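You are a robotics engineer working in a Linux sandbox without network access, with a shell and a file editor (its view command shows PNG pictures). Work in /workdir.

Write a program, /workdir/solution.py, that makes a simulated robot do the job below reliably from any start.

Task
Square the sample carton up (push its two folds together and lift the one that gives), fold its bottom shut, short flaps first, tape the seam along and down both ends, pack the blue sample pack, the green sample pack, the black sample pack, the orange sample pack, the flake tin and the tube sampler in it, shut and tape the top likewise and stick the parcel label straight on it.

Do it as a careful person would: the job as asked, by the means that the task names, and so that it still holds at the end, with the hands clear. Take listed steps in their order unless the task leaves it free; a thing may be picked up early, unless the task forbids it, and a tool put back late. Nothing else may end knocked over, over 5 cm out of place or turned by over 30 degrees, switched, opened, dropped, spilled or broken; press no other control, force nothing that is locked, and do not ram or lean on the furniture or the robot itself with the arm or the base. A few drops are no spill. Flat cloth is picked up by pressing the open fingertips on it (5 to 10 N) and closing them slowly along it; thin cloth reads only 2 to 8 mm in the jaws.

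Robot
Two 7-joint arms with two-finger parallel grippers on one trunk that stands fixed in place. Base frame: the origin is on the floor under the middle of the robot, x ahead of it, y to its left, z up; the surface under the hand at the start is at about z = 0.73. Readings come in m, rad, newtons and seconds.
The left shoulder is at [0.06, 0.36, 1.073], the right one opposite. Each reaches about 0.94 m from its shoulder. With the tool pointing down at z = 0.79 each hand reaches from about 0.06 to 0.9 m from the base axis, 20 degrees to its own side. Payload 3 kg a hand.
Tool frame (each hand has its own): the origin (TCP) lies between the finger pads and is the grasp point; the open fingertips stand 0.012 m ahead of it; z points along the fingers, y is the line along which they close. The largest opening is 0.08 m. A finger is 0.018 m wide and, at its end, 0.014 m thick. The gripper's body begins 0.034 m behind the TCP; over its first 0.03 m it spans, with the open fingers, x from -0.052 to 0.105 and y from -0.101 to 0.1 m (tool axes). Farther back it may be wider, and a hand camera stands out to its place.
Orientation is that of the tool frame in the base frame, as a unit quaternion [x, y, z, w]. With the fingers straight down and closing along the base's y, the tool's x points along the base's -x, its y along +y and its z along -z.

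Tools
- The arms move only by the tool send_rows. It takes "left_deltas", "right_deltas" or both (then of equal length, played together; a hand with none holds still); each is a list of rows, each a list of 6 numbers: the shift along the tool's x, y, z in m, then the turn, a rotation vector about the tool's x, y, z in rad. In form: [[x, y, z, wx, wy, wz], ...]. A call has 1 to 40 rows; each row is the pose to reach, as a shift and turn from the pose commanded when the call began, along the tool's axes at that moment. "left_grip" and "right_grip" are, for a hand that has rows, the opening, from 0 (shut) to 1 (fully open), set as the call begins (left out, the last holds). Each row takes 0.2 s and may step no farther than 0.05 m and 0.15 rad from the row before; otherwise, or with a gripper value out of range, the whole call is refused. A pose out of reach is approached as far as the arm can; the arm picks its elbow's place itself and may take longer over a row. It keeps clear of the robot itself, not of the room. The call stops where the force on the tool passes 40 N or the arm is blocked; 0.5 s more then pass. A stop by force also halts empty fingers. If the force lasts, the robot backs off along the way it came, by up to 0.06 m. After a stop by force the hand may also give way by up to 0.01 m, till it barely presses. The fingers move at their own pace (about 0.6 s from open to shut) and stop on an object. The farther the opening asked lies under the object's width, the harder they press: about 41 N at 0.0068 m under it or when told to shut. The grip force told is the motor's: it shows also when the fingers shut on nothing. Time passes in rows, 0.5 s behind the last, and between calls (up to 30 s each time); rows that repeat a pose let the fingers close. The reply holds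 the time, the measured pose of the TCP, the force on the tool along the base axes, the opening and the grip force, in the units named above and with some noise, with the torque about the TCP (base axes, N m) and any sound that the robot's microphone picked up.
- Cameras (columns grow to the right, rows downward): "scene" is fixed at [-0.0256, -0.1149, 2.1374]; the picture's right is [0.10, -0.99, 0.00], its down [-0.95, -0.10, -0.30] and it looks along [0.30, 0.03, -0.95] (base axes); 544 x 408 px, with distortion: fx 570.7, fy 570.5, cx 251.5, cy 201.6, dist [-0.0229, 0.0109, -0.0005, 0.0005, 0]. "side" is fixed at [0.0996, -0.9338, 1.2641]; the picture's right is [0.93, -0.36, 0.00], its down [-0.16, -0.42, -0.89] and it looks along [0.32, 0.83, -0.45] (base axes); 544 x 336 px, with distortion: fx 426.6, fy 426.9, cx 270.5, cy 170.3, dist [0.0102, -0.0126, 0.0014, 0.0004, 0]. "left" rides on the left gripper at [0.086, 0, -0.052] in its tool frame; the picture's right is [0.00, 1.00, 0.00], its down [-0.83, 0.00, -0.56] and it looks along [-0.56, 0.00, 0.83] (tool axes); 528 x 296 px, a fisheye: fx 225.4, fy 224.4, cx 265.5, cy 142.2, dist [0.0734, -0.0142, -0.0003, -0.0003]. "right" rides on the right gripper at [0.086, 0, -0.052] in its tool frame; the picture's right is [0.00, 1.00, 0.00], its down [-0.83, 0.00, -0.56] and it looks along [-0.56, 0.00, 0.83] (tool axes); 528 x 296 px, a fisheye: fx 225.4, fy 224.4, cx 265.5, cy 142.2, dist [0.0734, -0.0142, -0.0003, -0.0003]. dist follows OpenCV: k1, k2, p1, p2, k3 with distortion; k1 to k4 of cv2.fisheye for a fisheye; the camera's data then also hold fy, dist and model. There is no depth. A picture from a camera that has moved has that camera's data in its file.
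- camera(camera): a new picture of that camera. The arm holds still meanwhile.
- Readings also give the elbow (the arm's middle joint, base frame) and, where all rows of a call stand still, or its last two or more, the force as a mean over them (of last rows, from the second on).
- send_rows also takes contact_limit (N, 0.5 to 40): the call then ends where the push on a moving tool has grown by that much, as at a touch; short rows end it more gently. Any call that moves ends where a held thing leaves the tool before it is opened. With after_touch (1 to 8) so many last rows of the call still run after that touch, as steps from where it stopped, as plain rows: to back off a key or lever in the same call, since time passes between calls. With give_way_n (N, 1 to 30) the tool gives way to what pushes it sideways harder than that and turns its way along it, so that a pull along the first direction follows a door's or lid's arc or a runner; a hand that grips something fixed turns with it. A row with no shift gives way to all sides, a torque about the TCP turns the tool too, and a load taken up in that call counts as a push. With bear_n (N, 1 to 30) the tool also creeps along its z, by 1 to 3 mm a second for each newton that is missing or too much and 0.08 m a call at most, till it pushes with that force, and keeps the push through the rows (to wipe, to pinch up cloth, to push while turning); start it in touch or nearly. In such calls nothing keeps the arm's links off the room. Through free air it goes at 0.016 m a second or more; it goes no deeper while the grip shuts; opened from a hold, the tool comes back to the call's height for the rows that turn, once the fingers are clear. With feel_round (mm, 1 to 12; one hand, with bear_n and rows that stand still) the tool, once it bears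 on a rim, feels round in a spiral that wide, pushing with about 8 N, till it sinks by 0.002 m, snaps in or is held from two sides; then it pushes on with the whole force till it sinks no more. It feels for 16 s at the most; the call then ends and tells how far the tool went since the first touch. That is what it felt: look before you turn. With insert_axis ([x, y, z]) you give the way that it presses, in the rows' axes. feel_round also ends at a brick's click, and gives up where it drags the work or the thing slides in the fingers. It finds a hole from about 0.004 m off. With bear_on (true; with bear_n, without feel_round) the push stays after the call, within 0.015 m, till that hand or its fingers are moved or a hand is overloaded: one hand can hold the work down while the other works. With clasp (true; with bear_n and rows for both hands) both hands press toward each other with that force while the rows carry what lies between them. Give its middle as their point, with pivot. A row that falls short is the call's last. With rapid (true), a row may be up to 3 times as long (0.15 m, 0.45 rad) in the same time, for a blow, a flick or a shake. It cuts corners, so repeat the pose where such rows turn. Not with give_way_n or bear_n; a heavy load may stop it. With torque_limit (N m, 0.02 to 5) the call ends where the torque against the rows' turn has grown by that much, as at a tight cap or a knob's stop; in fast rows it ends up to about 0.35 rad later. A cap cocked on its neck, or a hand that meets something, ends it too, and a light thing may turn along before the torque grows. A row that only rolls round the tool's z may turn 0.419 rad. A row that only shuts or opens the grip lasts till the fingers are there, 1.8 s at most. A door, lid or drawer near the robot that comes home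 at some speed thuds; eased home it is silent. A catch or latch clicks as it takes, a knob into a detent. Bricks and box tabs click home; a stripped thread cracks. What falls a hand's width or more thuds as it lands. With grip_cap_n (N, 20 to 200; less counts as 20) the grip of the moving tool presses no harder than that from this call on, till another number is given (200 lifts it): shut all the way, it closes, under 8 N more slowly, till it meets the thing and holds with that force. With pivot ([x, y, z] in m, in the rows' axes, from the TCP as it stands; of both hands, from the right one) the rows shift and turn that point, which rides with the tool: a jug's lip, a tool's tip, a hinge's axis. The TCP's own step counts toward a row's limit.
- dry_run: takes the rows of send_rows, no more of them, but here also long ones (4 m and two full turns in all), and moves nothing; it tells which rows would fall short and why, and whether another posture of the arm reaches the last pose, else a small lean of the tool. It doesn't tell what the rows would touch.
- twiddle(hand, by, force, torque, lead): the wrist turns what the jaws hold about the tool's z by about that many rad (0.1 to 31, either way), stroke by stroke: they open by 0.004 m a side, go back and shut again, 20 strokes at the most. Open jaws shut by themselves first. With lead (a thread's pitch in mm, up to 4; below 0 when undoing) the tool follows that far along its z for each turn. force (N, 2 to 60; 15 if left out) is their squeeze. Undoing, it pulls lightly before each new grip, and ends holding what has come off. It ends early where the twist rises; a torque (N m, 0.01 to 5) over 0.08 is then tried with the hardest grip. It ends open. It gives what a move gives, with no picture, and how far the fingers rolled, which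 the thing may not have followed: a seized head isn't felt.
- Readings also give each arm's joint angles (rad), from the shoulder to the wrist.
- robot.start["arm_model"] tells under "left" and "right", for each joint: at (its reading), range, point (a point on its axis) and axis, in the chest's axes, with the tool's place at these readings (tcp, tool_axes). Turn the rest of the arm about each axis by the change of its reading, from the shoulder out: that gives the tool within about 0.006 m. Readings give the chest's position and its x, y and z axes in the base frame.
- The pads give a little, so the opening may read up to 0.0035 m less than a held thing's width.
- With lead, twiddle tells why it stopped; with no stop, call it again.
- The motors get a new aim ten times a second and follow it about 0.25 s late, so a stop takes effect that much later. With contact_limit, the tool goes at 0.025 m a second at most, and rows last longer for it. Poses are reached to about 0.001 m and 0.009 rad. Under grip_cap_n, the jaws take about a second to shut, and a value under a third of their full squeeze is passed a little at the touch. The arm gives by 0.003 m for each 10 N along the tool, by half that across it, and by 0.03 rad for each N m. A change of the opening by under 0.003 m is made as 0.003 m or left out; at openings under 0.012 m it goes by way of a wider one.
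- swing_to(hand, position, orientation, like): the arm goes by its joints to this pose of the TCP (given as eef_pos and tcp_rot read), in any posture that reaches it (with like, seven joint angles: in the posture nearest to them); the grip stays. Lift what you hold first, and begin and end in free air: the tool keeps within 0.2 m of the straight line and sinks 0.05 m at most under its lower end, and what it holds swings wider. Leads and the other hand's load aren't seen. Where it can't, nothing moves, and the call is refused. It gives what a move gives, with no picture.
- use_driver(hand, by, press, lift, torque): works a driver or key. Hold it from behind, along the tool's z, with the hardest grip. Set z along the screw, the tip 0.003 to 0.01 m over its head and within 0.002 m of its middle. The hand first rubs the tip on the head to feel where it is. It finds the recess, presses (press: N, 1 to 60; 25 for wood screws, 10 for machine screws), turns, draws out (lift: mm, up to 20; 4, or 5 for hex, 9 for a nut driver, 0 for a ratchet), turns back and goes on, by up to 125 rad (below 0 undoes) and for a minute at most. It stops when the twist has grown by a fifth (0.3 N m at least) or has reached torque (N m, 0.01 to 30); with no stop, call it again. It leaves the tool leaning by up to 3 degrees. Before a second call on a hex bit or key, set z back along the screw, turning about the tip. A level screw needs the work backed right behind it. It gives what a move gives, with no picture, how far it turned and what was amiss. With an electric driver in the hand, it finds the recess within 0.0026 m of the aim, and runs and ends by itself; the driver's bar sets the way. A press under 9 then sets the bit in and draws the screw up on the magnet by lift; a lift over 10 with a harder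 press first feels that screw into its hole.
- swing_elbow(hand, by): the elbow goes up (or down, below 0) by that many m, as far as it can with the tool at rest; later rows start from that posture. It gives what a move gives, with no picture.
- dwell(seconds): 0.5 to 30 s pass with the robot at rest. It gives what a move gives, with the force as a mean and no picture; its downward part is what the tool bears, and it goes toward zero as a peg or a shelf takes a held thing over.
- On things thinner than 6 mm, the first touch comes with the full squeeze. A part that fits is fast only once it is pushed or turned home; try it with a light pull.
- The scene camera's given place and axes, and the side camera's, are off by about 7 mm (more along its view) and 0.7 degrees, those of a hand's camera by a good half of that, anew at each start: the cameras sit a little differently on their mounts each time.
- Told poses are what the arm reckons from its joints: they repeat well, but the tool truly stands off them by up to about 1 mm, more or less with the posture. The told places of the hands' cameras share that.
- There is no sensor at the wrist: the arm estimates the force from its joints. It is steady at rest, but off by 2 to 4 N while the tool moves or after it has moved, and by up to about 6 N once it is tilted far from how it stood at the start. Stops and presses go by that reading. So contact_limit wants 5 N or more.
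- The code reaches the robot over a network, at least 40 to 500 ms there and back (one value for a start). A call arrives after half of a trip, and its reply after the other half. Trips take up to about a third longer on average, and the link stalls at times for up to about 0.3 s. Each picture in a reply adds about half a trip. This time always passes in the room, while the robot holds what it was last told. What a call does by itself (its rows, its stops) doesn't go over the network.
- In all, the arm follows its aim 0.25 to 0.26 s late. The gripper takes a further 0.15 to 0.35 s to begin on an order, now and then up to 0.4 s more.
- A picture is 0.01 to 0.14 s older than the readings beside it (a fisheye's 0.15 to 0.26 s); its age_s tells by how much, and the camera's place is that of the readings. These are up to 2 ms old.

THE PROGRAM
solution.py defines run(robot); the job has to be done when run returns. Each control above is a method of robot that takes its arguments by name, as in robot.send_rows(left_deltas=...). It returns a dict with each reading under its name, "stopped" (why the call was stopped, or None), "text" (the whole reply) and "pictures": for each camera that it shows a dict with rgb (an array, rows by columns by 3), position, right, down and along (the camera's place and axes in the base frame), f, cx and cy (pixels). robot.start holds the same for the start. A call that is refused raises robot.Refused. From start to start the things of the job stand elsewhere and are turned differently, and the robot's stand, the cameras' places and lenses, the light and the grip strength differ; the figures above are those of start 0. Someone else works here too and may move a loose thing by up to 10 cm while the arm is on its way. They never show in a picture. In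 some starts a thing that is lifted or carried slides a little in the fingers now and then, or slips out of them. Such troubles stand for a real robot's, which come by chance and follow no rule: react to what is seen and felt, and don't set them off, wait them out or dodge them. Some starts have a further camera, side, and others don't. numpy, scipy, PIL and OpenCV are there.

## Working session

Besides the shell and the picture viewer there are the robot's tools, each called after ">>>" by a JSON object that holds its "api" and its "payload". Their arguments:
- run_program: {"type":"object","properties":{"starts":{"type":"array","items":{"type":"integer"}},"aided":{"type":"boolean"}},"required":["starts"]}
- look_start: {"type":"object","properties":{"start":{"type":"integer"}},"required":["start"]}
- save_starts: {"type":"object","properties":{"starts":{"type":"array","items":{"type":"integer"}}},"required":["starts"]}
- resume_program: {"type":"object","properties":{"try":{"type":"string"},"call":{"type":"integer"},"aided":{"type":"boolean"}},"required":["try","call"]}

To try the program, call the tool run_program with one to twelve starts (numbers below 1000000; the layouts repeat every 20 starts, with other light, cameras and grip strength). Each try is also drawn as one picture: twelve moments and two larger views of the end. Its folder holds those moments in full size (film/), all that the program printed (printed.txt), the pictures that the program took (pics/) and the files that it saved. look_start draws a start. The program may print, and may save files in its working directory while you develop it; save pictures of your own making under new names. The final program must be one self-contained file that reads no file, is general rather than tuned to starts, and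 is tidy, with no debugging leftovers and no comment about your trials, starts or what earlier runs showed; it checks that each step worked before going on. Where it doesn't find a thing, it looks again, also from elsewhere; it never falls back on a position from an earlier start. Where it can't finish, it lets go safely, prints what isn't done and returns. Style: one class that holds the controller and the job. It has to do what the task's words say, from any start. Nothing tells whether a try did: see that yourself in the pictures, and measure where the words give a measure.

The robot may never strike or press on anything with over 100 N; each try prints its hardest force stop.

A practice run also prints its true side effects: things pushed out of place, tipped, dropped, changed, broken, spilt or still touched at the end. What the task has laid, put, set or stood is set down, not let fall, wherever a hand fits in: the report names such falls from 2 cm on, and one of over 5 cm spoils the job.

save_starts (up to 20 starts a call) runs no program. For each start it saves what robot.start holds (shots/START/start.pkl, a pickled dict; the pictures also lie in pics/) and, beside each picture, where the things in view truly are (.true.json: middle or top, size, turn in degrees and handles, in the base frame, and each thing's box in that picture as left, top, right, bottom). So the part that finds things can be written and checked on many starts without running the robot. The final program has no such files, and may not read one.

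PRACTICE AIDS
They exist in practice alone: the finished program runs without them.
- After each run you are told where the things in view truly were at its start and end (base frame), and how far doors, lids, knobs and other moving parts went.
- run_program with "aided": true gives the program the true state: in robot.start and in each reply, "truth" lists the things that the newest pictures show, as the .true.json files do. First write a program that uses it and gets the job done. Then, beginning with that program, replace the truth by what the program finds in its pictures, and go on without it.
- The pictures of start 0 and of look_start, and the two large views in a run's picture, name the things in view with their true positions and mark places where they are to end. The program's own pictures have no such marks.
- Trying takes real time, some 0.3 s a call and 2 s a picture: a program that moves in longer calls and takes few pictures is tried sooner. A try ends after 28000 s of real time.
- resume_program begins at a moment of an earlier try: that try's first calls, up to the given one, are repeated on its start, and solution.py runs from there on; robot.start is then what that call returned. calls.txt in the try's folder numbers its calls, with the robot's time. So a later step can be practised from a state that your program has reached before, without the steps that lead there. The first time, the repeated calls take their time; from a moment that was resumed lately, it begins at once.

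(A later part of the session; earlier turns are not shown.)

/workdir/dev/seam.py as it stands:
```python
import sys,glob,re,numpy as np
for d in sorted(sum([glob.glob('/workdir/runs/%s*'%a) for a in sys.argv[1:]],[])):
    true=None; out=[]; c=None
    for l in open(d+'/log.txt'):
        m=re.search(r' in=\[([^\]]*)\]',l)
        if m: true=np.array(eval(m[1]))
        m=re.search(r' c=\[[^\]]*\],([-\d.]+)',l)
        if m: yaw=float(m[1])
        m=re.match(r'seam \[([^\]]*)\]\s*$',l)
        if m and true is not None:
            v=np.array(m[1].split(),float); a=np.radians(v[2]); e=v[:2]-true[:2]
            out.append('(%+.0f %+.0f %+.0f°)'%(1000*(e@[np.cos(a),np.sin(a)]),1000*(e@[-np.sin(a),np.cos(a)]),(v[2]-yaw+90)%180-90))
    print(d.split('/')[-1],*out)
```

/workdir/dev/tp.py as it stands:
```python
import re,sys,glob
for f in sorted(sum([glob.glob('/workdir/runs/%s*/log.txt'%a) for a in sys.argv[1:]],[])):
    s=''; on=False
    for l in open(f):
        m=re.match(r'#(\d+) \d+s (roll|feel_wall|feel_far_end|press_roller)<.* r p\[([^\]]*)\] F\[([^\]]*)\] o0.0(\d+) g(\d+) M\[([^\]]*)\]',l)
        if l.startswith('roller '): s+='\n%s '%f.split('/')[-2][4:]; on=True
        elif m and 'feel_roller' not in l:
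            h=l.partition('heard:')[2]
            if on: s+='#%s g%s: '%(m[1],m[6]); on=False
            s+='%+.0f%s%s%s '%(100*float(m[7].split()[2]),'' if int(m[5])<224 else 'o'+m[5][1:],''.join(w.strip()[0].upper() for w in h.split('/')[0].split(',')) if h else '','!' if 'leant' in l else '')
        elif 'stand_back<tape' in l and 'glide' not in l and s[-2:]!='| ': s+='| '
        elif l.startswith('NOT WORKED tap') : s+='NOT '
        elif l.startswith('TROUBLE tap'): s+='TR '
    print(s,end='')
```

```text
truly, at the start (base frame, m): sample carton middle [0.502, 0.091, 0.732], turned -90.0 degrees; sample pack middle [0.361, 0.289, 0.752], turned 3.0 degrees; sample carton inside top [0.457, 0.091, 0.813], turned -90.0 degrees; sample pack middle [0.449, 0.294, 0.752], turned 3.0 degrees; sample pack middle [0.537, 0.298, 0.752], turned 3.0 degrees; sample pack middle [0.625, 0.303, 0.752], turned 3.0 degrees; flake tin middle [0.407, 0.413, 0.753], turned -87.0 degrees; tube sampler middle [0.556, 0.422, 0.757], turned -87.0 degrees; parcel label middle [0.545, -0.42, 0.805], turned -91.0 degrees; sample carton back wall middle [0.503, -0.069, 0.741], turned to 178.0 degrees (shut 90.0, open 0.0); sample carton back bottom flap middle [0.412, -0.069, 0.741], turned to 0.0 degrees (shut 90.0, open 0.0); sample carton right bottom flap middle [0.416, -0.104, 0.735], turned to -0.0 degrees (shut 90.0, open 0.0); sample carton back top flap middle [0.595, -0.068, 0.741], turned to 0.0 degrees (shut 90.0, open 0.0); sample board middle [0.49, 0.348, 0.735], turned -87.0 degrees; red tape gun middle [0.464, -0.255, 0.759], turned -4.0 degrees; sample carton front bottom flap middle [0.411, 0.091, 0.732], turned to 0.0 degrees (shut 90.0, open 0.0)
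truly, at the end (base frame, m): sample carton middle [0.485, 0.094, 0.782], turned 11.0 degrees; sample pack middle [0.553, 0.024, 0.749], turned 10.0 degrees; sample carton inside top [0.5, 0.013, 0.738], turned 11.0 degrees; sample pack middle [0.46, 0.008, 0.749], turned 10.0 degrees; sample pack middle [0.545, 0.023, 0.771], turned 11.0 degrees; sample pack middle [0.457, 0.008, 0.772], turned 11.0 degrees; flake tin middle [0.547, 0.024, 0.795], turned -169.0 degrees; tube sampler middle [0.46, 0.011, 0.799], turned -170.0 degrees; parcel label middle [0.503, -0.024, 0.835], turned 101.0 degrees; sample carton front top flap middle [0.493, 0.054, 0.833], turned to 90.2 degrees (shut 90.0, open 0.0); sample carton back top flap middle [0.508, -0.027, 0.833], turned to 90.2 degrees (shut 90.0, open 0.0); sample carton left top flap middle [0.426, -0.001, 0.829], turned to 89.9 degrees (shut 90.0, open 0.0); sample carton back wall middle [0.516, -0.067, 0.782], turned to 90.2 degrees (shut 90.0, open 0.0); sample carton right top flap middle [0.575, 0.027, 0.829], turned to 89.9 degrees (shut 90.0, open 0.0); sample carton left wall middle [0.386, -0.008, 0.782], turned to 89.8 degrees (shut 90.0, open 0.0); sample carton left bottom flap middle [0.426, -0.001, 0.735], turned to 89.7 degrees (shut 90.0, open 0.0)
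truly, parts that move: sample carton back wall turns from 90 (shut) to 0 (open) degrees: 178 at the start, 45 to 178 on the way, 90.2 at the end; sample carton back bottom flap turns from 90 (shut) to 0 (open) degrees: 0 at the start, -103.4 to 90.3 on the way, 90 at the end; sample carton right bottom flap turns from 90 (shut) to 0 (open) degrees: -0 at the start, -0 to 132.9 on the way, 89.7 at the end; sample carton back top flap turns from 90 (shut) to 0 (open) degrees: 0 at the start, -102.2 to 90.3 on the way, 90.2 at the end; sample carton front bottom flap turns from 90 (shut) to 0 (open) degrees: 0 at the start, -104.8 to 90.3 on the way, 90 at the end; sample carton left bottom flap turns from 90 (shut) to 0 (open) degrees: 0 at the start, 0 to 133.5 on the way, 89.7 at the end; sample carton left wall turns from 90 (shut) to 0 (open) degrees: 2 at the start, 2 to 135.1 on the way, 89.8 at the end; sample carton left top flap turns from 90 (shut) to 0 (open) degrees: 0 at the start, -100.1 to 98.2 on the way, 89.9 at the end
done: call 451 t=966

start 52: the program ran to its end; ended at 1003 s after 464 calls; force stops 0; side effects: none; picture: runs/081_start52/film.png
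truly, at the start (base frame, m): sample carton middle [0.507, 0.053, 0.732], turned -103.0 degrees; sample pack middle [0.343, 0.264, 0.752], turned -1.0 degrees; sample carton inside top [0.464, 0.063, 0.813], turned -103.0 degrees; sample pack middle [0.431, 0.262, 0.752], turned -1.0 degrees; sample pack middle [0.519, 0.26, 0.752], turned -1.0 degrees; sample pack middle [0.607, 0.258, 0.752], turned -1.0 degrees; flake tin middle [0.398, 0.385, 0.753], turned -91.0 degrees; tube sampler middle [0.548, 0.381, 0.757], turned -91.0 degrees; parcel label middle [0.509, -0.457, 0.805], turned -94.0 degrees; sample board middle [0.476, 0.313, 0.735], turned -91.0 degrees; muslin middle [0.663, 0.54, 0.752], its own corners [[0.67, 0.576, 0.731], [0.763, 0.572, 0.75], [0.599, 0.54, 0.772], [0.529, 0.556, 0.735]], 20% lying open; sample carton back wall middle [0.472, -0.103, 0.741], turned to 178.0 degrees (shut 90.0, open 0.0); sample carton left wall middle [0.515, 0.087, 0.738], turned to 2.0 degrees (shut 90.0, open 0.0); sample carton back bottom flap middle [0.383, -0.083, 0.741], turned to 0.0 degrees (shut 90.0, open 0.0); sample carton back top flap middle [0.561, -0.123, 0.741], turned to 0.0 degrees (shut 90.0, open 0.0); sample carton front bottom flap middle [0.418, 0.073, 0.732], turned to 0.0 degrees (shut 90.0, open 0.0)
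truly, at the end (base frame, m): sample carton middle [0.427, 0.046, 0.782], turned 25.0 degrees; sample pack middle [0.519, 0.001, 0.749], turned 26.0 degrees; sample carton inside top [0.462, -0.028, 0.738], turned 25.0 degrees; sample pack middle [0.432, -0.04, 0.748], turned 25.0 degrees; sample pack middle [0.507, -0.004, 0.772], turned 26.0 degrees; sample pack middle [0.434, -0.04, 0.771], turned 25.0 degrees; flake tin middle [0.488, 0.02, 0.795], turned -155.0 degrees; tube sampler middle [0.441, -0.039, 0.798], turned -155.0 degrees; parcel label middle [0.479, -0.061, 0.835], turned 115.0 degrees; sample carton front top flap middle [0.444, 0.009, 0.833], turned to 90.2 degrees (shut 90.0, open 0.0); sample carton left top flap middle [0.393, -0.061, 0.829], turned to 89.9 degrees (shut 90.0, open 0.0); sample carton back top flap middle [0.48, -0.065, 0.833], turned to 90.2 degrees (shut 90.0, open 0.0); sample carton right top flap middle [0.531, 0.004, 0.829], turned to 89.9 degrees (shut 90.0, open 0.0); sample carton left wall middle [0.356, -0.078, 0.782], turned to 89.9 degrees (shut 90.0, open 0.0); sample carton back wall middle [0.497, -0.102, 0.782], turned to 90.1 degrees (shut 90.0, open 0.0); sample carton left bottom flap middle [0.393, -0.061, 0.735], turned to 89.7 degrees (shut 90.0, open 0.0)
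truly, parts that move: sample carton back wall turns from 90 (shut) to 0 (open) degrees: 178 at the start, 45 to 178 on the way, 90.1 at the end; sample carton left wall turns from 90 (shut) to 0 (open) degrees: 2 at the start, 2 to 135 on the way, 89.9 at the end; sample carton back bottom flap turns from 90 (shut) to 0 (open) degrees: 0 at the start, -103.7 to 90.3 on the way, 90 at the end; sample carton back top flap turns from 90 (shut) to 0 (open) degrees: 0 at the start, -103.6 to 90.8 on the way, 90.2 at the end; sample carton front bottom flap turns from 90 (shut) to 0 (open) degrees: 0 at the start, -104.2 to 90.3 on the way, 90 at the end; sample carton left bottom flap turns from 90 (shut) to 0 (open) degrees: 0 at the start, 0 to 133.3 on the way, 89.7 at the end; sample carton right bottom flap turns from 90 (shut) to 0 (open) degrees: -0 at the start, -0 to 132.9 on the way, 89.7 at the end; sample carton right wall turns from 90 (shut) to 0 (open) degrees: 2 at the start, 2 to 135 on the way, 89.9 at the end
done: call 464 t=1002

start 53: the program ran to its end; ended at 828 s after 366 calls; force stops 0; side effects: none; picture: runs/081_start53/film.png
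truly, at the start (base frame, m): sample carton middle [0.479, 0.118, 0.732], turned -85.0 degrees; sample pack middle [0.366, 0.325, 0.752], turned -2.0 degrees; sample carton inside top [0.435, 0.114, 0.813], turned -85.0 degrees; sample pack middle [0.454, 0.322, 0.752], turned -2.0 degrees; sample pack middle [0.542, 0.318, 0.752], turned -2.0 degrees; sample pack middle [0.63, 0.315, 0.752], turned -2.0 degrees; flake tin middle [0.423, 0.445, 0.753], turned -92.0 degrees; tube sampler middle [0.573, 0.439, 0.757], turned -92.0 degrees; parcel label middle [0.5, -0.42, 0.805], turned -90.0 degrees; sample board middle [0.5, 0.372, 0.735], turned -92.0 degrees; sample carton back top flap middle [0.585, -0.033, 0.741], turned to 0.0 degrees (shut 90.0, open 0.0); sample carton back wall middle [0.494, -0.041, 0.741], turned to 178.0 degrees (shut 90.0, open 0.0); carton leaflet middle [0.803, 0.048, 0.863], turned -92.0 degrees; sample carton right wall middle [0.497, -0.076, 0.735], turned to 2.0 degrees (shut 90.0, open 0.0); sample carton front top flap middle [0.57, 0.126, 0.732], turned to 0.0 degrees (shut 90.0, open 0.0); sample carton back bottom flap middle [0.403, -0.049, 0.741], turned to 0.0 degrees (shut 90.0, open 0.0)
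truly, at the end (base frame, m): sample carton middle [0.473, 0.152, 0.861], turned -156.0 degrees; sample pack middle [0.366, 0.325, 0.752], turned -2.0 degrees; sample carton inside top [0.505, 0.077, 0.906], turned -156.0 degrees; sample pack middle [0.454, 0.322, 0.752], turned -2.0 degrees; sample pack middle [0.542, 0.318, 0.752], turned -2.0 degrees; sample pack middle [0.63, 0.315, 0.752], turned -2.0 degrees; flake tin middle [0.423, 0.445, 0.753], turned -92.0 degrees; tube sampler middle [0.573, 0.439, 0.757], turned -92.0 degrees; parcel label middle [0.5, -0.42, 0.805], turned -90.0 degrees; sample carton front bottom flap middle [0.489, 0.115, 0.912], turned to 90.3 degrees (shut 90.0, open 0.0); sample carton right bottom flap middle [0.435, 0.047, 0.908], turned to 90.0 degrees (shut 90.0, open 0.0); sample carton back bottom flap middle [0.521, 0.039, 0.912], turned to 90.1 degrees (shut 90.0, open 0.0); sample carton left bottom flap middle [0.575, 0.108, 0.908], turned to 90.0 degrees (shut 90.0, open 0.0); sample carton right wall middle [0.398, 0.03, 0.861], turned to 89.6 degrees (shut 90.0, open 0.0); sample carton back wall middle [0.537, 0.002, 0.861], turned to 90.4 degrees (shut 90.0, open 0.0); sample carton left wall middle [0.612, 0.124, 0.861], turned to 89.6 degrees (shut 90.0, open 0.0)
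truly, parts that move: sample carton back top flap turns from 90 (shut) to 0 (open) degrees: 0 at the start, -0.1 to 1.1 on the way, -0.1 at the end; sample carton back wall turns from 90 (shut) to 0 (open) degrees: 178 at the start, 45 to 178 on the way, 90.4 at the end; sample carton right wall turns from 90 (shut) to 0 (open) degrees: 2 at the start, 2 to 135.1 on the way, 89.6 at the end; sample carton front top flap turns from 90 (shut) to 0 (open) degrees: 0 at the start, 0 to 0.7 on the way, 0.3 at the end; sample carton back bottom flap turns from 90 (shut) to 0 (open) degrees: 0 at the start, -103.8 to 90.3 on the way, 90.1 at the end; sample carton left wall turns from 90 (shut) to 0 (open) degrees: 2 at the start, 2 to 135.1 on the way, 89.6 at the end; sample carton right bottom flap turns from 90 (shut) to 0 (open) degrees: -0 at the start, -0 to 133.3 on the way, 90 at the end; sample carton left bottom flap turns from 90 (shut) to 0 (open) degrees: 0 at the start, 0 to 134.5 on the way, 90 at the end
Trouble in taping the bottom: the tape did not take at the near end
Trouble in taping the bottom: the tape did not take at the near end
Trouble in taping the bottom: the tape did not take at the near end
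Trouble in taping the bottom: the tape did not take at the near end
FAILED 6 taping the bottom call 366

start 58: the program ran to its end; ended at 1192 s after 530 calls; force stops 2, the hardest at 43 N; side effects: none; picture: runs/081_start58/film.png
truly, at the start (base frame, m): sample carton middle [0.58, 0.1, 0.732], turned -90.0 degrees; sample pack middle [0.466, 0.293, 0.752], turned 5.0 degrees; sample carton inside top [0.535, 0.1, 0.813], turned -90.0 degrees; sample pack middle [0.553, 0.3, 0.752], turned 5.0 degrees; sample pack middle [0.641, 0.307, 0.752], turned 5.0 degrees; sample pack middle [0.729, 0.314, 0.752], turned 5.0 degrees; flake tin middle [0.508, 0.418, 0.753], turned -85.0 degrees; tube sampler middle [0.657, 0.43, 0.757], turned -85.0 degrees; parcel label middle [0.61, -0.413, 0.805], turned -85.0 degrees; sample board middle [0.593, 0.355, 0.735], turned -85.0 degrees; sample carton back bottom flap middle [0.489, -0.06, 0.741], turned to 0.0 degrees (shut 90.0, open 0.0); sample carton right bottom flap middle [0.493, -0.095, 0.735], turned to -0.0 degrees (shut 90.0, open 0.0); sample carton back wall middle [0.58, -0.06, 0.741], turned to 178.0 degrees (shut 90.0, open 0.0); sample carton front bottom flap middle [0.489, 0.1, 0.732], turned to 0.0 degrees (shut 90.0, open 0.0); sample carton left bottom flap middle [0.493, 0.135, 0.738], turned to 0.0 degrees (shut 90.0, open 0.0); sample carton back top flap middle [0.671, -0.06, 0.741], turned to 0.0 degrees (shut 90.0, open 0.0)
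truly, at the end (base frame, m): sample carton middle [0.535, 0.096, 0.782], turned -9.0 degrees; sample pack middle [0.575, 0.008, 0.749], turned -9.0 degrees; sample carton inside top [0.522, 0.015, 0.738], turned -9.0 degrees; sample pack middle [0.49, 0.018, 0.748], turned -9.0 degrees; sample pack middle [0.576, 0.006, 0.772], turned -9.0 degrees; sample pack middle [0.496, 0.017, 0.771], turned -9.0 degrees; flake tin middle [0.569, 0.011, 0.795], turned 172.0 degrees; tube sampler middle [0.497, 0.019, 0.799], turned 171.0 degrees; parcel label middle [0.515, -0.023, 0.835], turned 80.0 degrees; sample carton back top flap middle [0.516, -0.026, 0.833], turned to 90.1 degrees (shut 90.0, open 0.0); sample carton front top flap middle [0.528, 0.055, 0.833], turned to 90.2 degrees (shut 90.0, open 0.0); sample carton left top flap middle [0.447, 0.027, 0.829], turned to 89.9 degrees (shut 90.0, open 0.0); sample carton back wall middle [0.509, -0.066, 0.782], turned to 90.3 degrees (shut 90.0, open 0.0); sample carton right top flap middle [0.597, 0.003, 0.829], turned to 89.9 degrees (shut 90.0, open 0.0); sample carton left wall middle [0.407, 0.033, 0.782], turned to 89.7 degrees (shut 90.0, open 0.0); sample carton back bottom flap middle [0.516, -0.026, 0.732], turned to 90.0 degrees (shut 90.0, open 0.0)
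truly, parts that move: sample carton back bottom flap turns from 90 (shut) to 0 (open) degrees: 0 at the start, -102.9 to 90.3 on the way, 90 at the end; sample carton right bottom flap turns from 90 (shut) to 0 (open) degrees: -0 at the start, -0 to 132.7 on the way, 89.7 at the end; sample carton back wall turns from 90 (shut) to 0 (open) degrees: 178 at the start, 45 to 178 on the way, 90.3 at the end; sample carton front bottom flap turns from 90 (shut) to 0 (open) degrees: 0 at the start, -104.9 to 90.3 on the way, 90 at the end; sample carton left bottom flap turns from 90 (shut) to 0 (open) degrees: 0 at the start, 0 to 133 on the way, 89.7 at the end; sample carton back top flap turns from 90 (shut) to 0 (open) degrees: 0 at the start, -101.4 to 90.8 on the way, 90.1 at the end; sample carton left wall turns from 90 (shut) to 0 (open) degrees: 2 at the start, 2 to 135.1 on the way, 89.7 at the end; sample carton right wall turns from 90 (shut) to 0 (open) degrees: 2 at the start, 2 to 135.1 on the way, 89.7 at the end
Trouble in squaring the carton up: stopped in row 10 (left hand): the force on the tool passed its limit at 40 N (the readings are from after the stop); the commanded pose is now the measured one
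Trouble in squaring the carton up: stopped in row 10 (left hand): the force on the tool passed its limit at 43 N (the readings are from after the stop); the commanded pose is now the measured one
Trouble in squaring the carton up: something lies beside a fold
done: call 530 t=1192
```

```bash
cd /workdir; python3 dev/tp.py 081 | cut -c1-230; python3 dev/seam.py 081 | cut -c1-200
```

```text
start40 #155 g38: +20 -91 -70RR -22R -24RR | -82RRRRR -78 +38R +36 +119R +118R +117S +27 +45 | 
start40 #532 g38: +20 -73R -65SRR -9 -21RR TR NOT 
start40 #577 g38: +18 -96R -91SRR -11R -23R TR NOT 
start40 #624 g38: +19 -83R -85SRR -4R -22R TR 
start41 #154 g25: -17 -99o25 -84o27R -56RR -67RR | -68o27RRRRR -75o27 -11R -17 +41o27 +19o31 -12o31 -16o29 +44o33R +33o35 -10o35 -16o33 +37o37 +34o39R +36o41 +49o48 +33o56 +12o69 -10o46 -15o44S | NOT 
start41 #220 g26: -16 -103o25 -69o27RR -56R -43o27R | -101o27RRRRR -96o27 -13R -10 +32o27 +32o29 -19o29 -6o29 +40o33 +31o33 -13o33 -25o33 +34o37R +32o39R +41o41 +16o48 +23o56 +32o62 -10o27 -11S | NOT 
start41 #287 g25: -26 -105o25 -78o27R -66RR -56RR | -86o25RRRRR -91o27 -9R -8 +30o27 +15o27 -9o27 -0o27 +41o31 +24o33 -29o33 -5o33 +47o37R +45o39R +35o39 +47o44 +30o56 +19o65 -16o48 -4o46S | NOT TR NOT TR NOT 
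start43 #169 g34: +22 -67 -62o24RR -5R -8RR | -88RRRRR -77 +6R +6 +87R +103o24R +84o24S +32 +10 | 
start43 #432 g34: +2 -107R -77SRR -57R -43R | -117RRRRR -110 +8R +10 +88o27R +78o27RSR +47o27S +2 +5 | 
start44 #149 g23: +30 -30o24 -24o24RR +18 +0RR | -36o26RRRRRR -27o26R +47R +46 +101o29 +85o31 +53o31 +60o31 +110o33R +82o37R +97o41 +95o46 +87o51 +80o59 +40o59 +44o59S | NOT 
start44 #211 g23: +44 -35o24 -30o24RR +26 +9o26RR | -23o27RRRRR -25o27R +60R +60 +106o29 +99o31 +59o31 +56o31 +108o35R +101o37 +60o37 +44o37 +112o37R +100o41SRS +92o48 +84o51 +84o57 +82o63 +46o63 +48o63 | NOT TR NOT TR NOT 
start45 #212 g22: +5 -61o24 -60o27RR -13o24 -19o27RR | -40o27RRRRR -66o27R +28R +27 +68o27 +81o30 +32o30 +30o30 +87o34 +85o37 +32o37 +29o37 +86o37 +70o43R +82o43 +64o50 +94o59 +101o66 +37o53 +14o50S | NOT 
start45 #282 g22: +8 -50o24 -57o27RR -2 -4o34RR | -31o30RRRRR -40o30R +21R +20 +69o30 +81o34 +29o34 +32o34 +84o34 +69o37 +23o37 +35o37 +87o40R +76o43SRS +93o46 +73o50 +90o59 +96o66 +29o56 +16o53 | NOT 
start45 #363 g22: +7 -62o24 -59o27RR -22o24 -17o34RR | -19o30RRRRR -13o30R +31R +31 +79o30 +62o30 +27o30 +13o30 +81o34 +72o37 +28o37 +27o37 +82o40 +80o40 +27o40 TR NOT 
start45 #443 g22: +10 -62o24 -61o27RR -18o24 -28o30RR | -33o27RRRRR -34o27R +28R +28 +78o27 +59o30 +11o30 +31o30 +77o34 +72o37 +27o37 +31o37 +83o40 +66o43SRS +87o43 +81o50 +83o59 +81o66 +24o56 +14o53 | NOT 
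start46 #146 g24: +23 -50 -38o25R -21RR -8R | -38o28RRRRR -12o28R +42R +42 +91o31 +75o32 +45o32 +36o32 +93o36 +89o38 +48o38 +32o36 +87o41 +84o43SRS +91o46 +80o53 +86o66 +85o70 +39o26 +30 | NOT 
start46 #214 g24: +27 -52o25 -39o26RR -17R -14R | -62o26RRRRR -52o26 +39R +40 +87o28 +69o29 +31o29 +37o29 +88o32 +90o36 +39o36 +42o29 +90o37R +81o40 +38o37 TR NOT 
start46 #282 g24: +27 -46o26 -42o26RR +9R -11R | -39o26RRRRR -38o26 +47R +45 +94o26 +71o29 +38o29 +42o29 +86o32 +74o32 +32o32 +30o32 +89o37 +71o38 +32o38 TR NOT 
start46 #350 g24: +24 -44o25 -26o26RR -17R -11o29R | -26o29RRRRRR -10o29 +41R +42 +85o28 +74o29 +52o29 +44o29 +98o34 +92o34 +47o34 +48o32 +95o37R +83o41 +43o37 TR NOT TR NOT TR NOT TR NOT TR NOT 
start50 #117 g27: -27 -115o25 -95o27RR -42o24R -47RR | -115RRRRR -125 +6R +7 +44R +68o25R +31o25S -14o25 -16o25 | 
start50 #374 g27: -29 -101o25R -111o25SRR -49o24 -55RR | -111RRRRR -107 -9R -8 +69o24R +40o27RSR +7o27S -17o27 +0o25 | 
start52 #118 g28: -6 -100o24 -74o28RR -39o24R -43RR | -84o24RRRRR -74o24 +12R +11 +72R +60o24RR +41o24S +13o24 +8 | 
start52 #386 g28: -12 -92o24R -90o28SRR -32o24 -41RRR | -68o24RRRRR -70o24 +10R +10 +72o24R +51o24RSR +38o24S +15o24 +7 | 
start53 #125 g22: +14 -60o28 -53o28RR -20o24 -19RRR | -40o28RRRRR -56o28 +25R +24 +71o24 +65o28 +25o28 +25o28 +68o31 +40o34 +14o34 +27o34 +79o38 +65o38 +8o38 TR NOT 
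start53 #192 g22: +12 -70o28 -66o28R -32o24R -24o28R | -70o28RRRRRR -61o28 +19R +17 +67o24 +63o28 +18o28 +27o28 +66o31 +65o34 +13o34 +22o34 +67o38 +56o38 +20o38 TR NOT 
start53 #258 g22: +13 -59o28 -62o28R -25o24R -38o31R | -50o31RRRRRR -37o31 +28R +28 +66o28 +55o31 +15o31 +6o31 +68o34 +51o38 +23o38 +21o38 +77o38 +52o41 +22o41 TR NOT 
start53 #325 g22: -1 -70o28 -45o28RR -31o24 -23o34RR | -25o31RRRRR -25o31R +35R +34 +68o28 +72o31 +30o31 +20o31 +68o31 +61o38 +24o38 +22o38 +67o38 +69o41 +23o41 TR NOT 
start58 #202 g38: -3 -124o24 -125o24RR -44R -27RR | -124RRRRR -104 +18R +18 +104R +82R +54S +10 +17 | 
start58 #456 g38: -17 -132R -118SRR -41R -66R | -111RRRRRR -117 +0R -1 +95R +61o24RSR +54o24S -8o24 -7 | 
081_start40 (-2 -0 -0°) (+1 -1 +0°) (-0 -0 +1°) (+0 -1 +1°)
081_start41 (-2 -1 +0°) (-2 +4 +0°) (-2 +4 +0°)
081_start42
081_start43 (-0 +0 -0°) (+1 +1 +0°)
081_start44 (+1 -2 +0°) (+1 +1 -0°)
081_start45 (-1 -1 +0°) (-1 +3 +0°) (-1 +4 +0°) (-1 +2 +1°)
081_start46 (+1 -3 +0°) (-0 +4 +0°) (-0 +3 +0°) (-0 +3 -0°)
081_start47
081_start50 (-2 +2 -0°) (-2 +3 -0°)
081_start52 (-3 +2 +0°) (-4 +2 -0°)
081_start53 (-2 -1 +0°) (-3 +2 -0°) (-3 +3 -0°) (-2 +2 -1°)
081_start58 (-1 +0 -0°) (+2 +2 +0°)
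```

```bash
cd /workdir; for r in 53 46; do grep -v "^rank\|^carton\|picture<\|elbow" runs/081_start$r/log.txt | grep -A13 -m1 "bear<hold_shut.* r p" | sed 's/  */ /g; s/ l p[^r]*r p/ p/' | cut -c1-190 | grep -v "^ T" | head -0; grep "^#" runs/081_start$r/log.txt | grep "roll<\|feel_roller" | head -22 | sed 's/  */ /g; s/ l p.* r p/ p/; s/<tape_seam//' | cut -c1-150; done
```

```text
#122 274s feel_roller p[0.6046 0.0493 1.1202] F[-4. -1.1 -3.3] o0.0221 g21 M[-0.15 -0.31 0.05] 
#123 277s feel_roller p[0.6042 0.0491 1.1037] F[-4.1 0.8 1. ] o0.0221 g22 M[-0.14 -0.31 0.08] stopped in row 11 (right hand): the force on the tool ch
#124 279s roll<feel_roller p[0.6698 0.1194 1.1167] F[-4.6 -2.2 -2.9] o0.0221 g22 M[-0.24 -0.24 0.19] 
#125 281s roll<roll_on_wall p[0.6727 0.1201 1.027 ] F[-5.3 -1. -1.2] o0.0221 g22 M[-0.22 -0.33 0.14] 
#126 284s roll<roll_on_wall p[0.6434 0.1085 1.0299] F[-1.2 0.4 -3.3] o0.0228 g22 M[-0.18 -0.1 -0.6 ] 
#127 286s roll<roll_on_wall p[0.6395 0.1077 1.0833] F[-0.4 0.4 -3. ] o0.0228 g22 M[-0.29 -0.22 -0.53] heard: rip, rip
#128 289s roll p[0.6146 0.0993 1.1009] F[-2.9 0. -2.5] o0.0224 g22 M[-0.27 0.01 -0.2 ] 
#129 292s roll p[0.5459 0.0758 1.1019] F[-3.9 -1.2 6.7] o0.0221 g22 M[-0.22 -0.25 -0.19] heard: rip, rip, rip
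#132 305s roll r p[ 0.3273 -0.0019 1.0697] F[-3.8 -0.8 4.7] o0.0228 g22 M[-0.1 -0.13 -0.4 ] heard: rip, rip, rip, rip, rip
#133 306s roll r p[ 0.3164 -0.0056 1.0677] F[-2.3 -0.2 2.7] o0.0228 g22 M[-0.04 -0.07 -0.56] 
#138 322s roll p[ 0.2705 -0.0216 1.0435] F[-4.9 -1.1 -1.9] o0.0221 g22 M[ 0.05 -0.32 0.25] heard: rip
#139 323s roll<roll_on_wall p[ 0.2705 -0.0216 1.0436] F[-4.9 -1. -1.8] o0.0221 g22 M[ 0.05 -0.33 0.24] 
#140 324s roll<roll_on_wall p[ 0.2826 -0.0171 1.0491] F[-6.6 -1.8 -2.6] o0.0224 g22 M[ 0.04 -0.35 0.71] 
#141 327s roll<roll_on_wall p[ 0.2744 -0.0203 0.9901] F[-5.9 -1.4 -0.9] o0.0228 g22 M[ 0.1 -0.16 0.65] 
#142 328s roll<roll_on_wall p[ 0.2613 -0.0247 0.9899] F[-2. 0.1 -3.1] o0.0228 g22 M[0.01 0.04 0.25] 
#143 330s roll<roll_on_wall p[ 0.2734 -0.0203 1.0438] F[-5.4 -0.9 -4.8] o0.0228 g22 M[-0.23 -0.24 0.25] 
#144 332s roll<roll_on_wall p[ 0.2865 -0.0162 1.0491] F[-7.4 -2.1 -3.2] o0.0231 g22 M[ 0.01 -0.25 0.68] 
#145 334s roll<roll_on_wall p[ 0.2782 -0.0188 0.9899] F[-6.6 -1.5 -2.3] o0.0234 g22 M[ 0.07 -0.21 0.4 ] 
#146 336s roll<roll_on_wall p[ 0.265 -0.023 0.9897] F[-3.2 -0.1 -2.4] o0.0234 g22 M[ 0.03 -0.26 0.14] 
#147 337s roll<roll_on_wall p[ 0.2774 -0.0189 1.0438] F[-6.5 -0.6 -3.1] o0.0234 g22 M[-0.09 -0.51 0.27] 
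#148 339s roll<roll_on_wall p[ 0.2895 -0.0148 1.0485] F[-7.6 -2. -3. ] o0.0238 g23 M[ 0.05 -0.23 0.79] 
#149 342s roll<roll_on_wall p[ 0.2822 -0.0175 0.9898] F[-6.2 -1.2 -2.7] o0.0238 g22 M[ 0.11 -0.08 0.65] 
#143 297s feel_roller p[ 0.5887 -0.0684 1.1218] F[ 1.2 3.4 -0.7] o0.0219 g24 M[ 0.63 -0.14 0.33] 
#144 300s feel_roller p[ 0.5894 -0.0687 1.1047] F[1.5 3.8 2.2] o0.0219 g24 M[ 0.58 -0.19 0.28] stopped in row 12 (right hand): the force on the tool c
#145 302s roll<feel_roller p[0.6388 0.0123 1.1173] F[1.2 2. 0.1] o0.0219 g24 M[ 0.44 -0.34 0.35] 
#146 304s roll<roll_on_wall p[0.6426 0.0142 1.0282] F[ 0.9 3.3 -0.4] o0.0219 g24 M[ 0.47 -0.27 0.23] 
#147 306s roll<roll_on_wall p[ 0.6142 -0.0018 1.0302] F[ 4.3 6.3 -0.2] o0.0223 g24 M[ 0.39 -0.19 -0.5 ] 
#148 309s roll<roll_on_wall p[ 0.6107 -0.0035 1.0844] F[ 3. 5. -0.3] o0.0225 g24 M[ 0.37 -0.31 -0.38] heard: rip
#149 312s roll p[ 0.5879 -0.0172 1.1019] F[3.5 3.4 1.8] o0.0221 g24 M[ 0.45 -0.17 -0.21] heard: rip, rip
#150 315s roll p[ 0.5259 -0.0529 1.1027] F[2.6 3.7 9.3] o0.0223 g24 M[ 0.53 -0.12 -0.08] heard: rip
#154 330s roll r p[ 0.324 -0.1699 1.0697] F[0.6 0.8 7.9] o0.0228 g24 M[ 0.39 0.06 -0.38] heard: rip, rip, rip, rip, rip
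#155 330s roll r p[ 0.3138 -0.1758 1.0685] F[0.2 3.7 5.6] o0.0228 g24 M[ 0.45 0.13 -0.12] heard: rip
#160 345s roll p[ 0.272 -0.2001 1.0435] F[ 0.3 3.1 -0.3] o0.0221 g24 M[0.44 0.32 0.42] heard: rip
#161 346s roll<roll_on_wall p[ 0.272 -0.2002 1.0436] F[ 0.4 3.3 -0.3] o0.0221 g24 M[0.45 0.32 0.42] 
#162 347s roll<roll_on_wall p[ 0.2835 -0.1934 1.049 ] F[-3.7 1. -0.9] o0.0231 g24 M[0.34 0.18 0.91] 
#163 350s roll<roll_on_wall p[ 0.2755 -0.198 0.99 ] F[-1.1 1.1 0.4] o0.0232 g24 M[0.53 0.24 0.75] 
#164 351s roll<roll_on_wall p[ 0.2637 -0.2047 0.9904] F[1.7 2.8 0. ] o0.0232 g24 M[0.51 0.27 0.45] 
#165 352s roll<roll_on_wall p[ 0.2757 -0.1978 1.0436] F[ 1.7 2.4 -0.7] o0.0232 g24 M[0.43 0.12 0.36] 
#166 354s roll<roll_on_wall p[ 0.2863 -0.1919 1.0492] F[-1.2 0.2 -0.1] o0.0236 g24 M[0.51 0.12 0.93] 
#167 356s roll<roll_on_wall p[ 0.2793 -0.1956 0.9904] F[-2.1 0.7 1.1] o0.0238 g24 M[0.53 0.14 0.89] 
#168 358s roll<roll_on_wall p[ 0.2671 -0.2028 0.9903] F[ 1.5 2. -0.3] o0.0238 g24 M[0.41 0.18 0.48] 
#169 359s roll<roll_on_wall p[ 0.2782 -0.196 1.0442] F[ 0.4 1.5 -0.7] o0.0236 g24 M[0.28 0.2 0.32] 
#170 360s roll<roll_on_wall p[ 0.29 -0.1895 1.0494] F[-2.8 0.1 -1.9] o0.0241 g24 M[0.25 0.13 0.87] 
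#171 363s roll<roll_on_wall p[ 0.2821 -0.1941 0.9899] F[-3.1 0.8 1. ] o0.0243 g24 M[0.55 0.13 0.84] heard: snap, rip, snap
```

```bash
cd /workdir; ls runs/081_start53/film runs/081_start53/pics | head -40; grep -n "^#13[89]\|^#14[0-3]" runs/081_start53/calls.txt | head -3; sed -n 138,142p runs/081_start53/calls.txt | cut -c1-200
```

```text
runs/081_start53/film:
00_0s.png
01_25s.png
02_65s.png
03_95s.png
04_143s.png
05_197s.png
06_277s.png
07_345s.png
08_480s.png
09_595s.png
10_776s.png
11_828s.png

runs/081_start53/pics:
000_left.json
000_left.png
000_right.json
000_right.png
000_scene.json
000_scene.png
000_side.json
000_side.png
002_left.json
002_left.png
003_right.json
003_right.png
006_left.json
006_left.png
007_right.json
007_right.png
009_left.json
009_left.png
010_right.json
010_right.png
013_left.json
013_left.png
014_right.json
014_right.png
023_left.json
138 322.2 s send_rows
139 323.1 s send_rows
140 324.5 s send_rows
141 327.2 s send_rows
142 328.5 s send_rows
```

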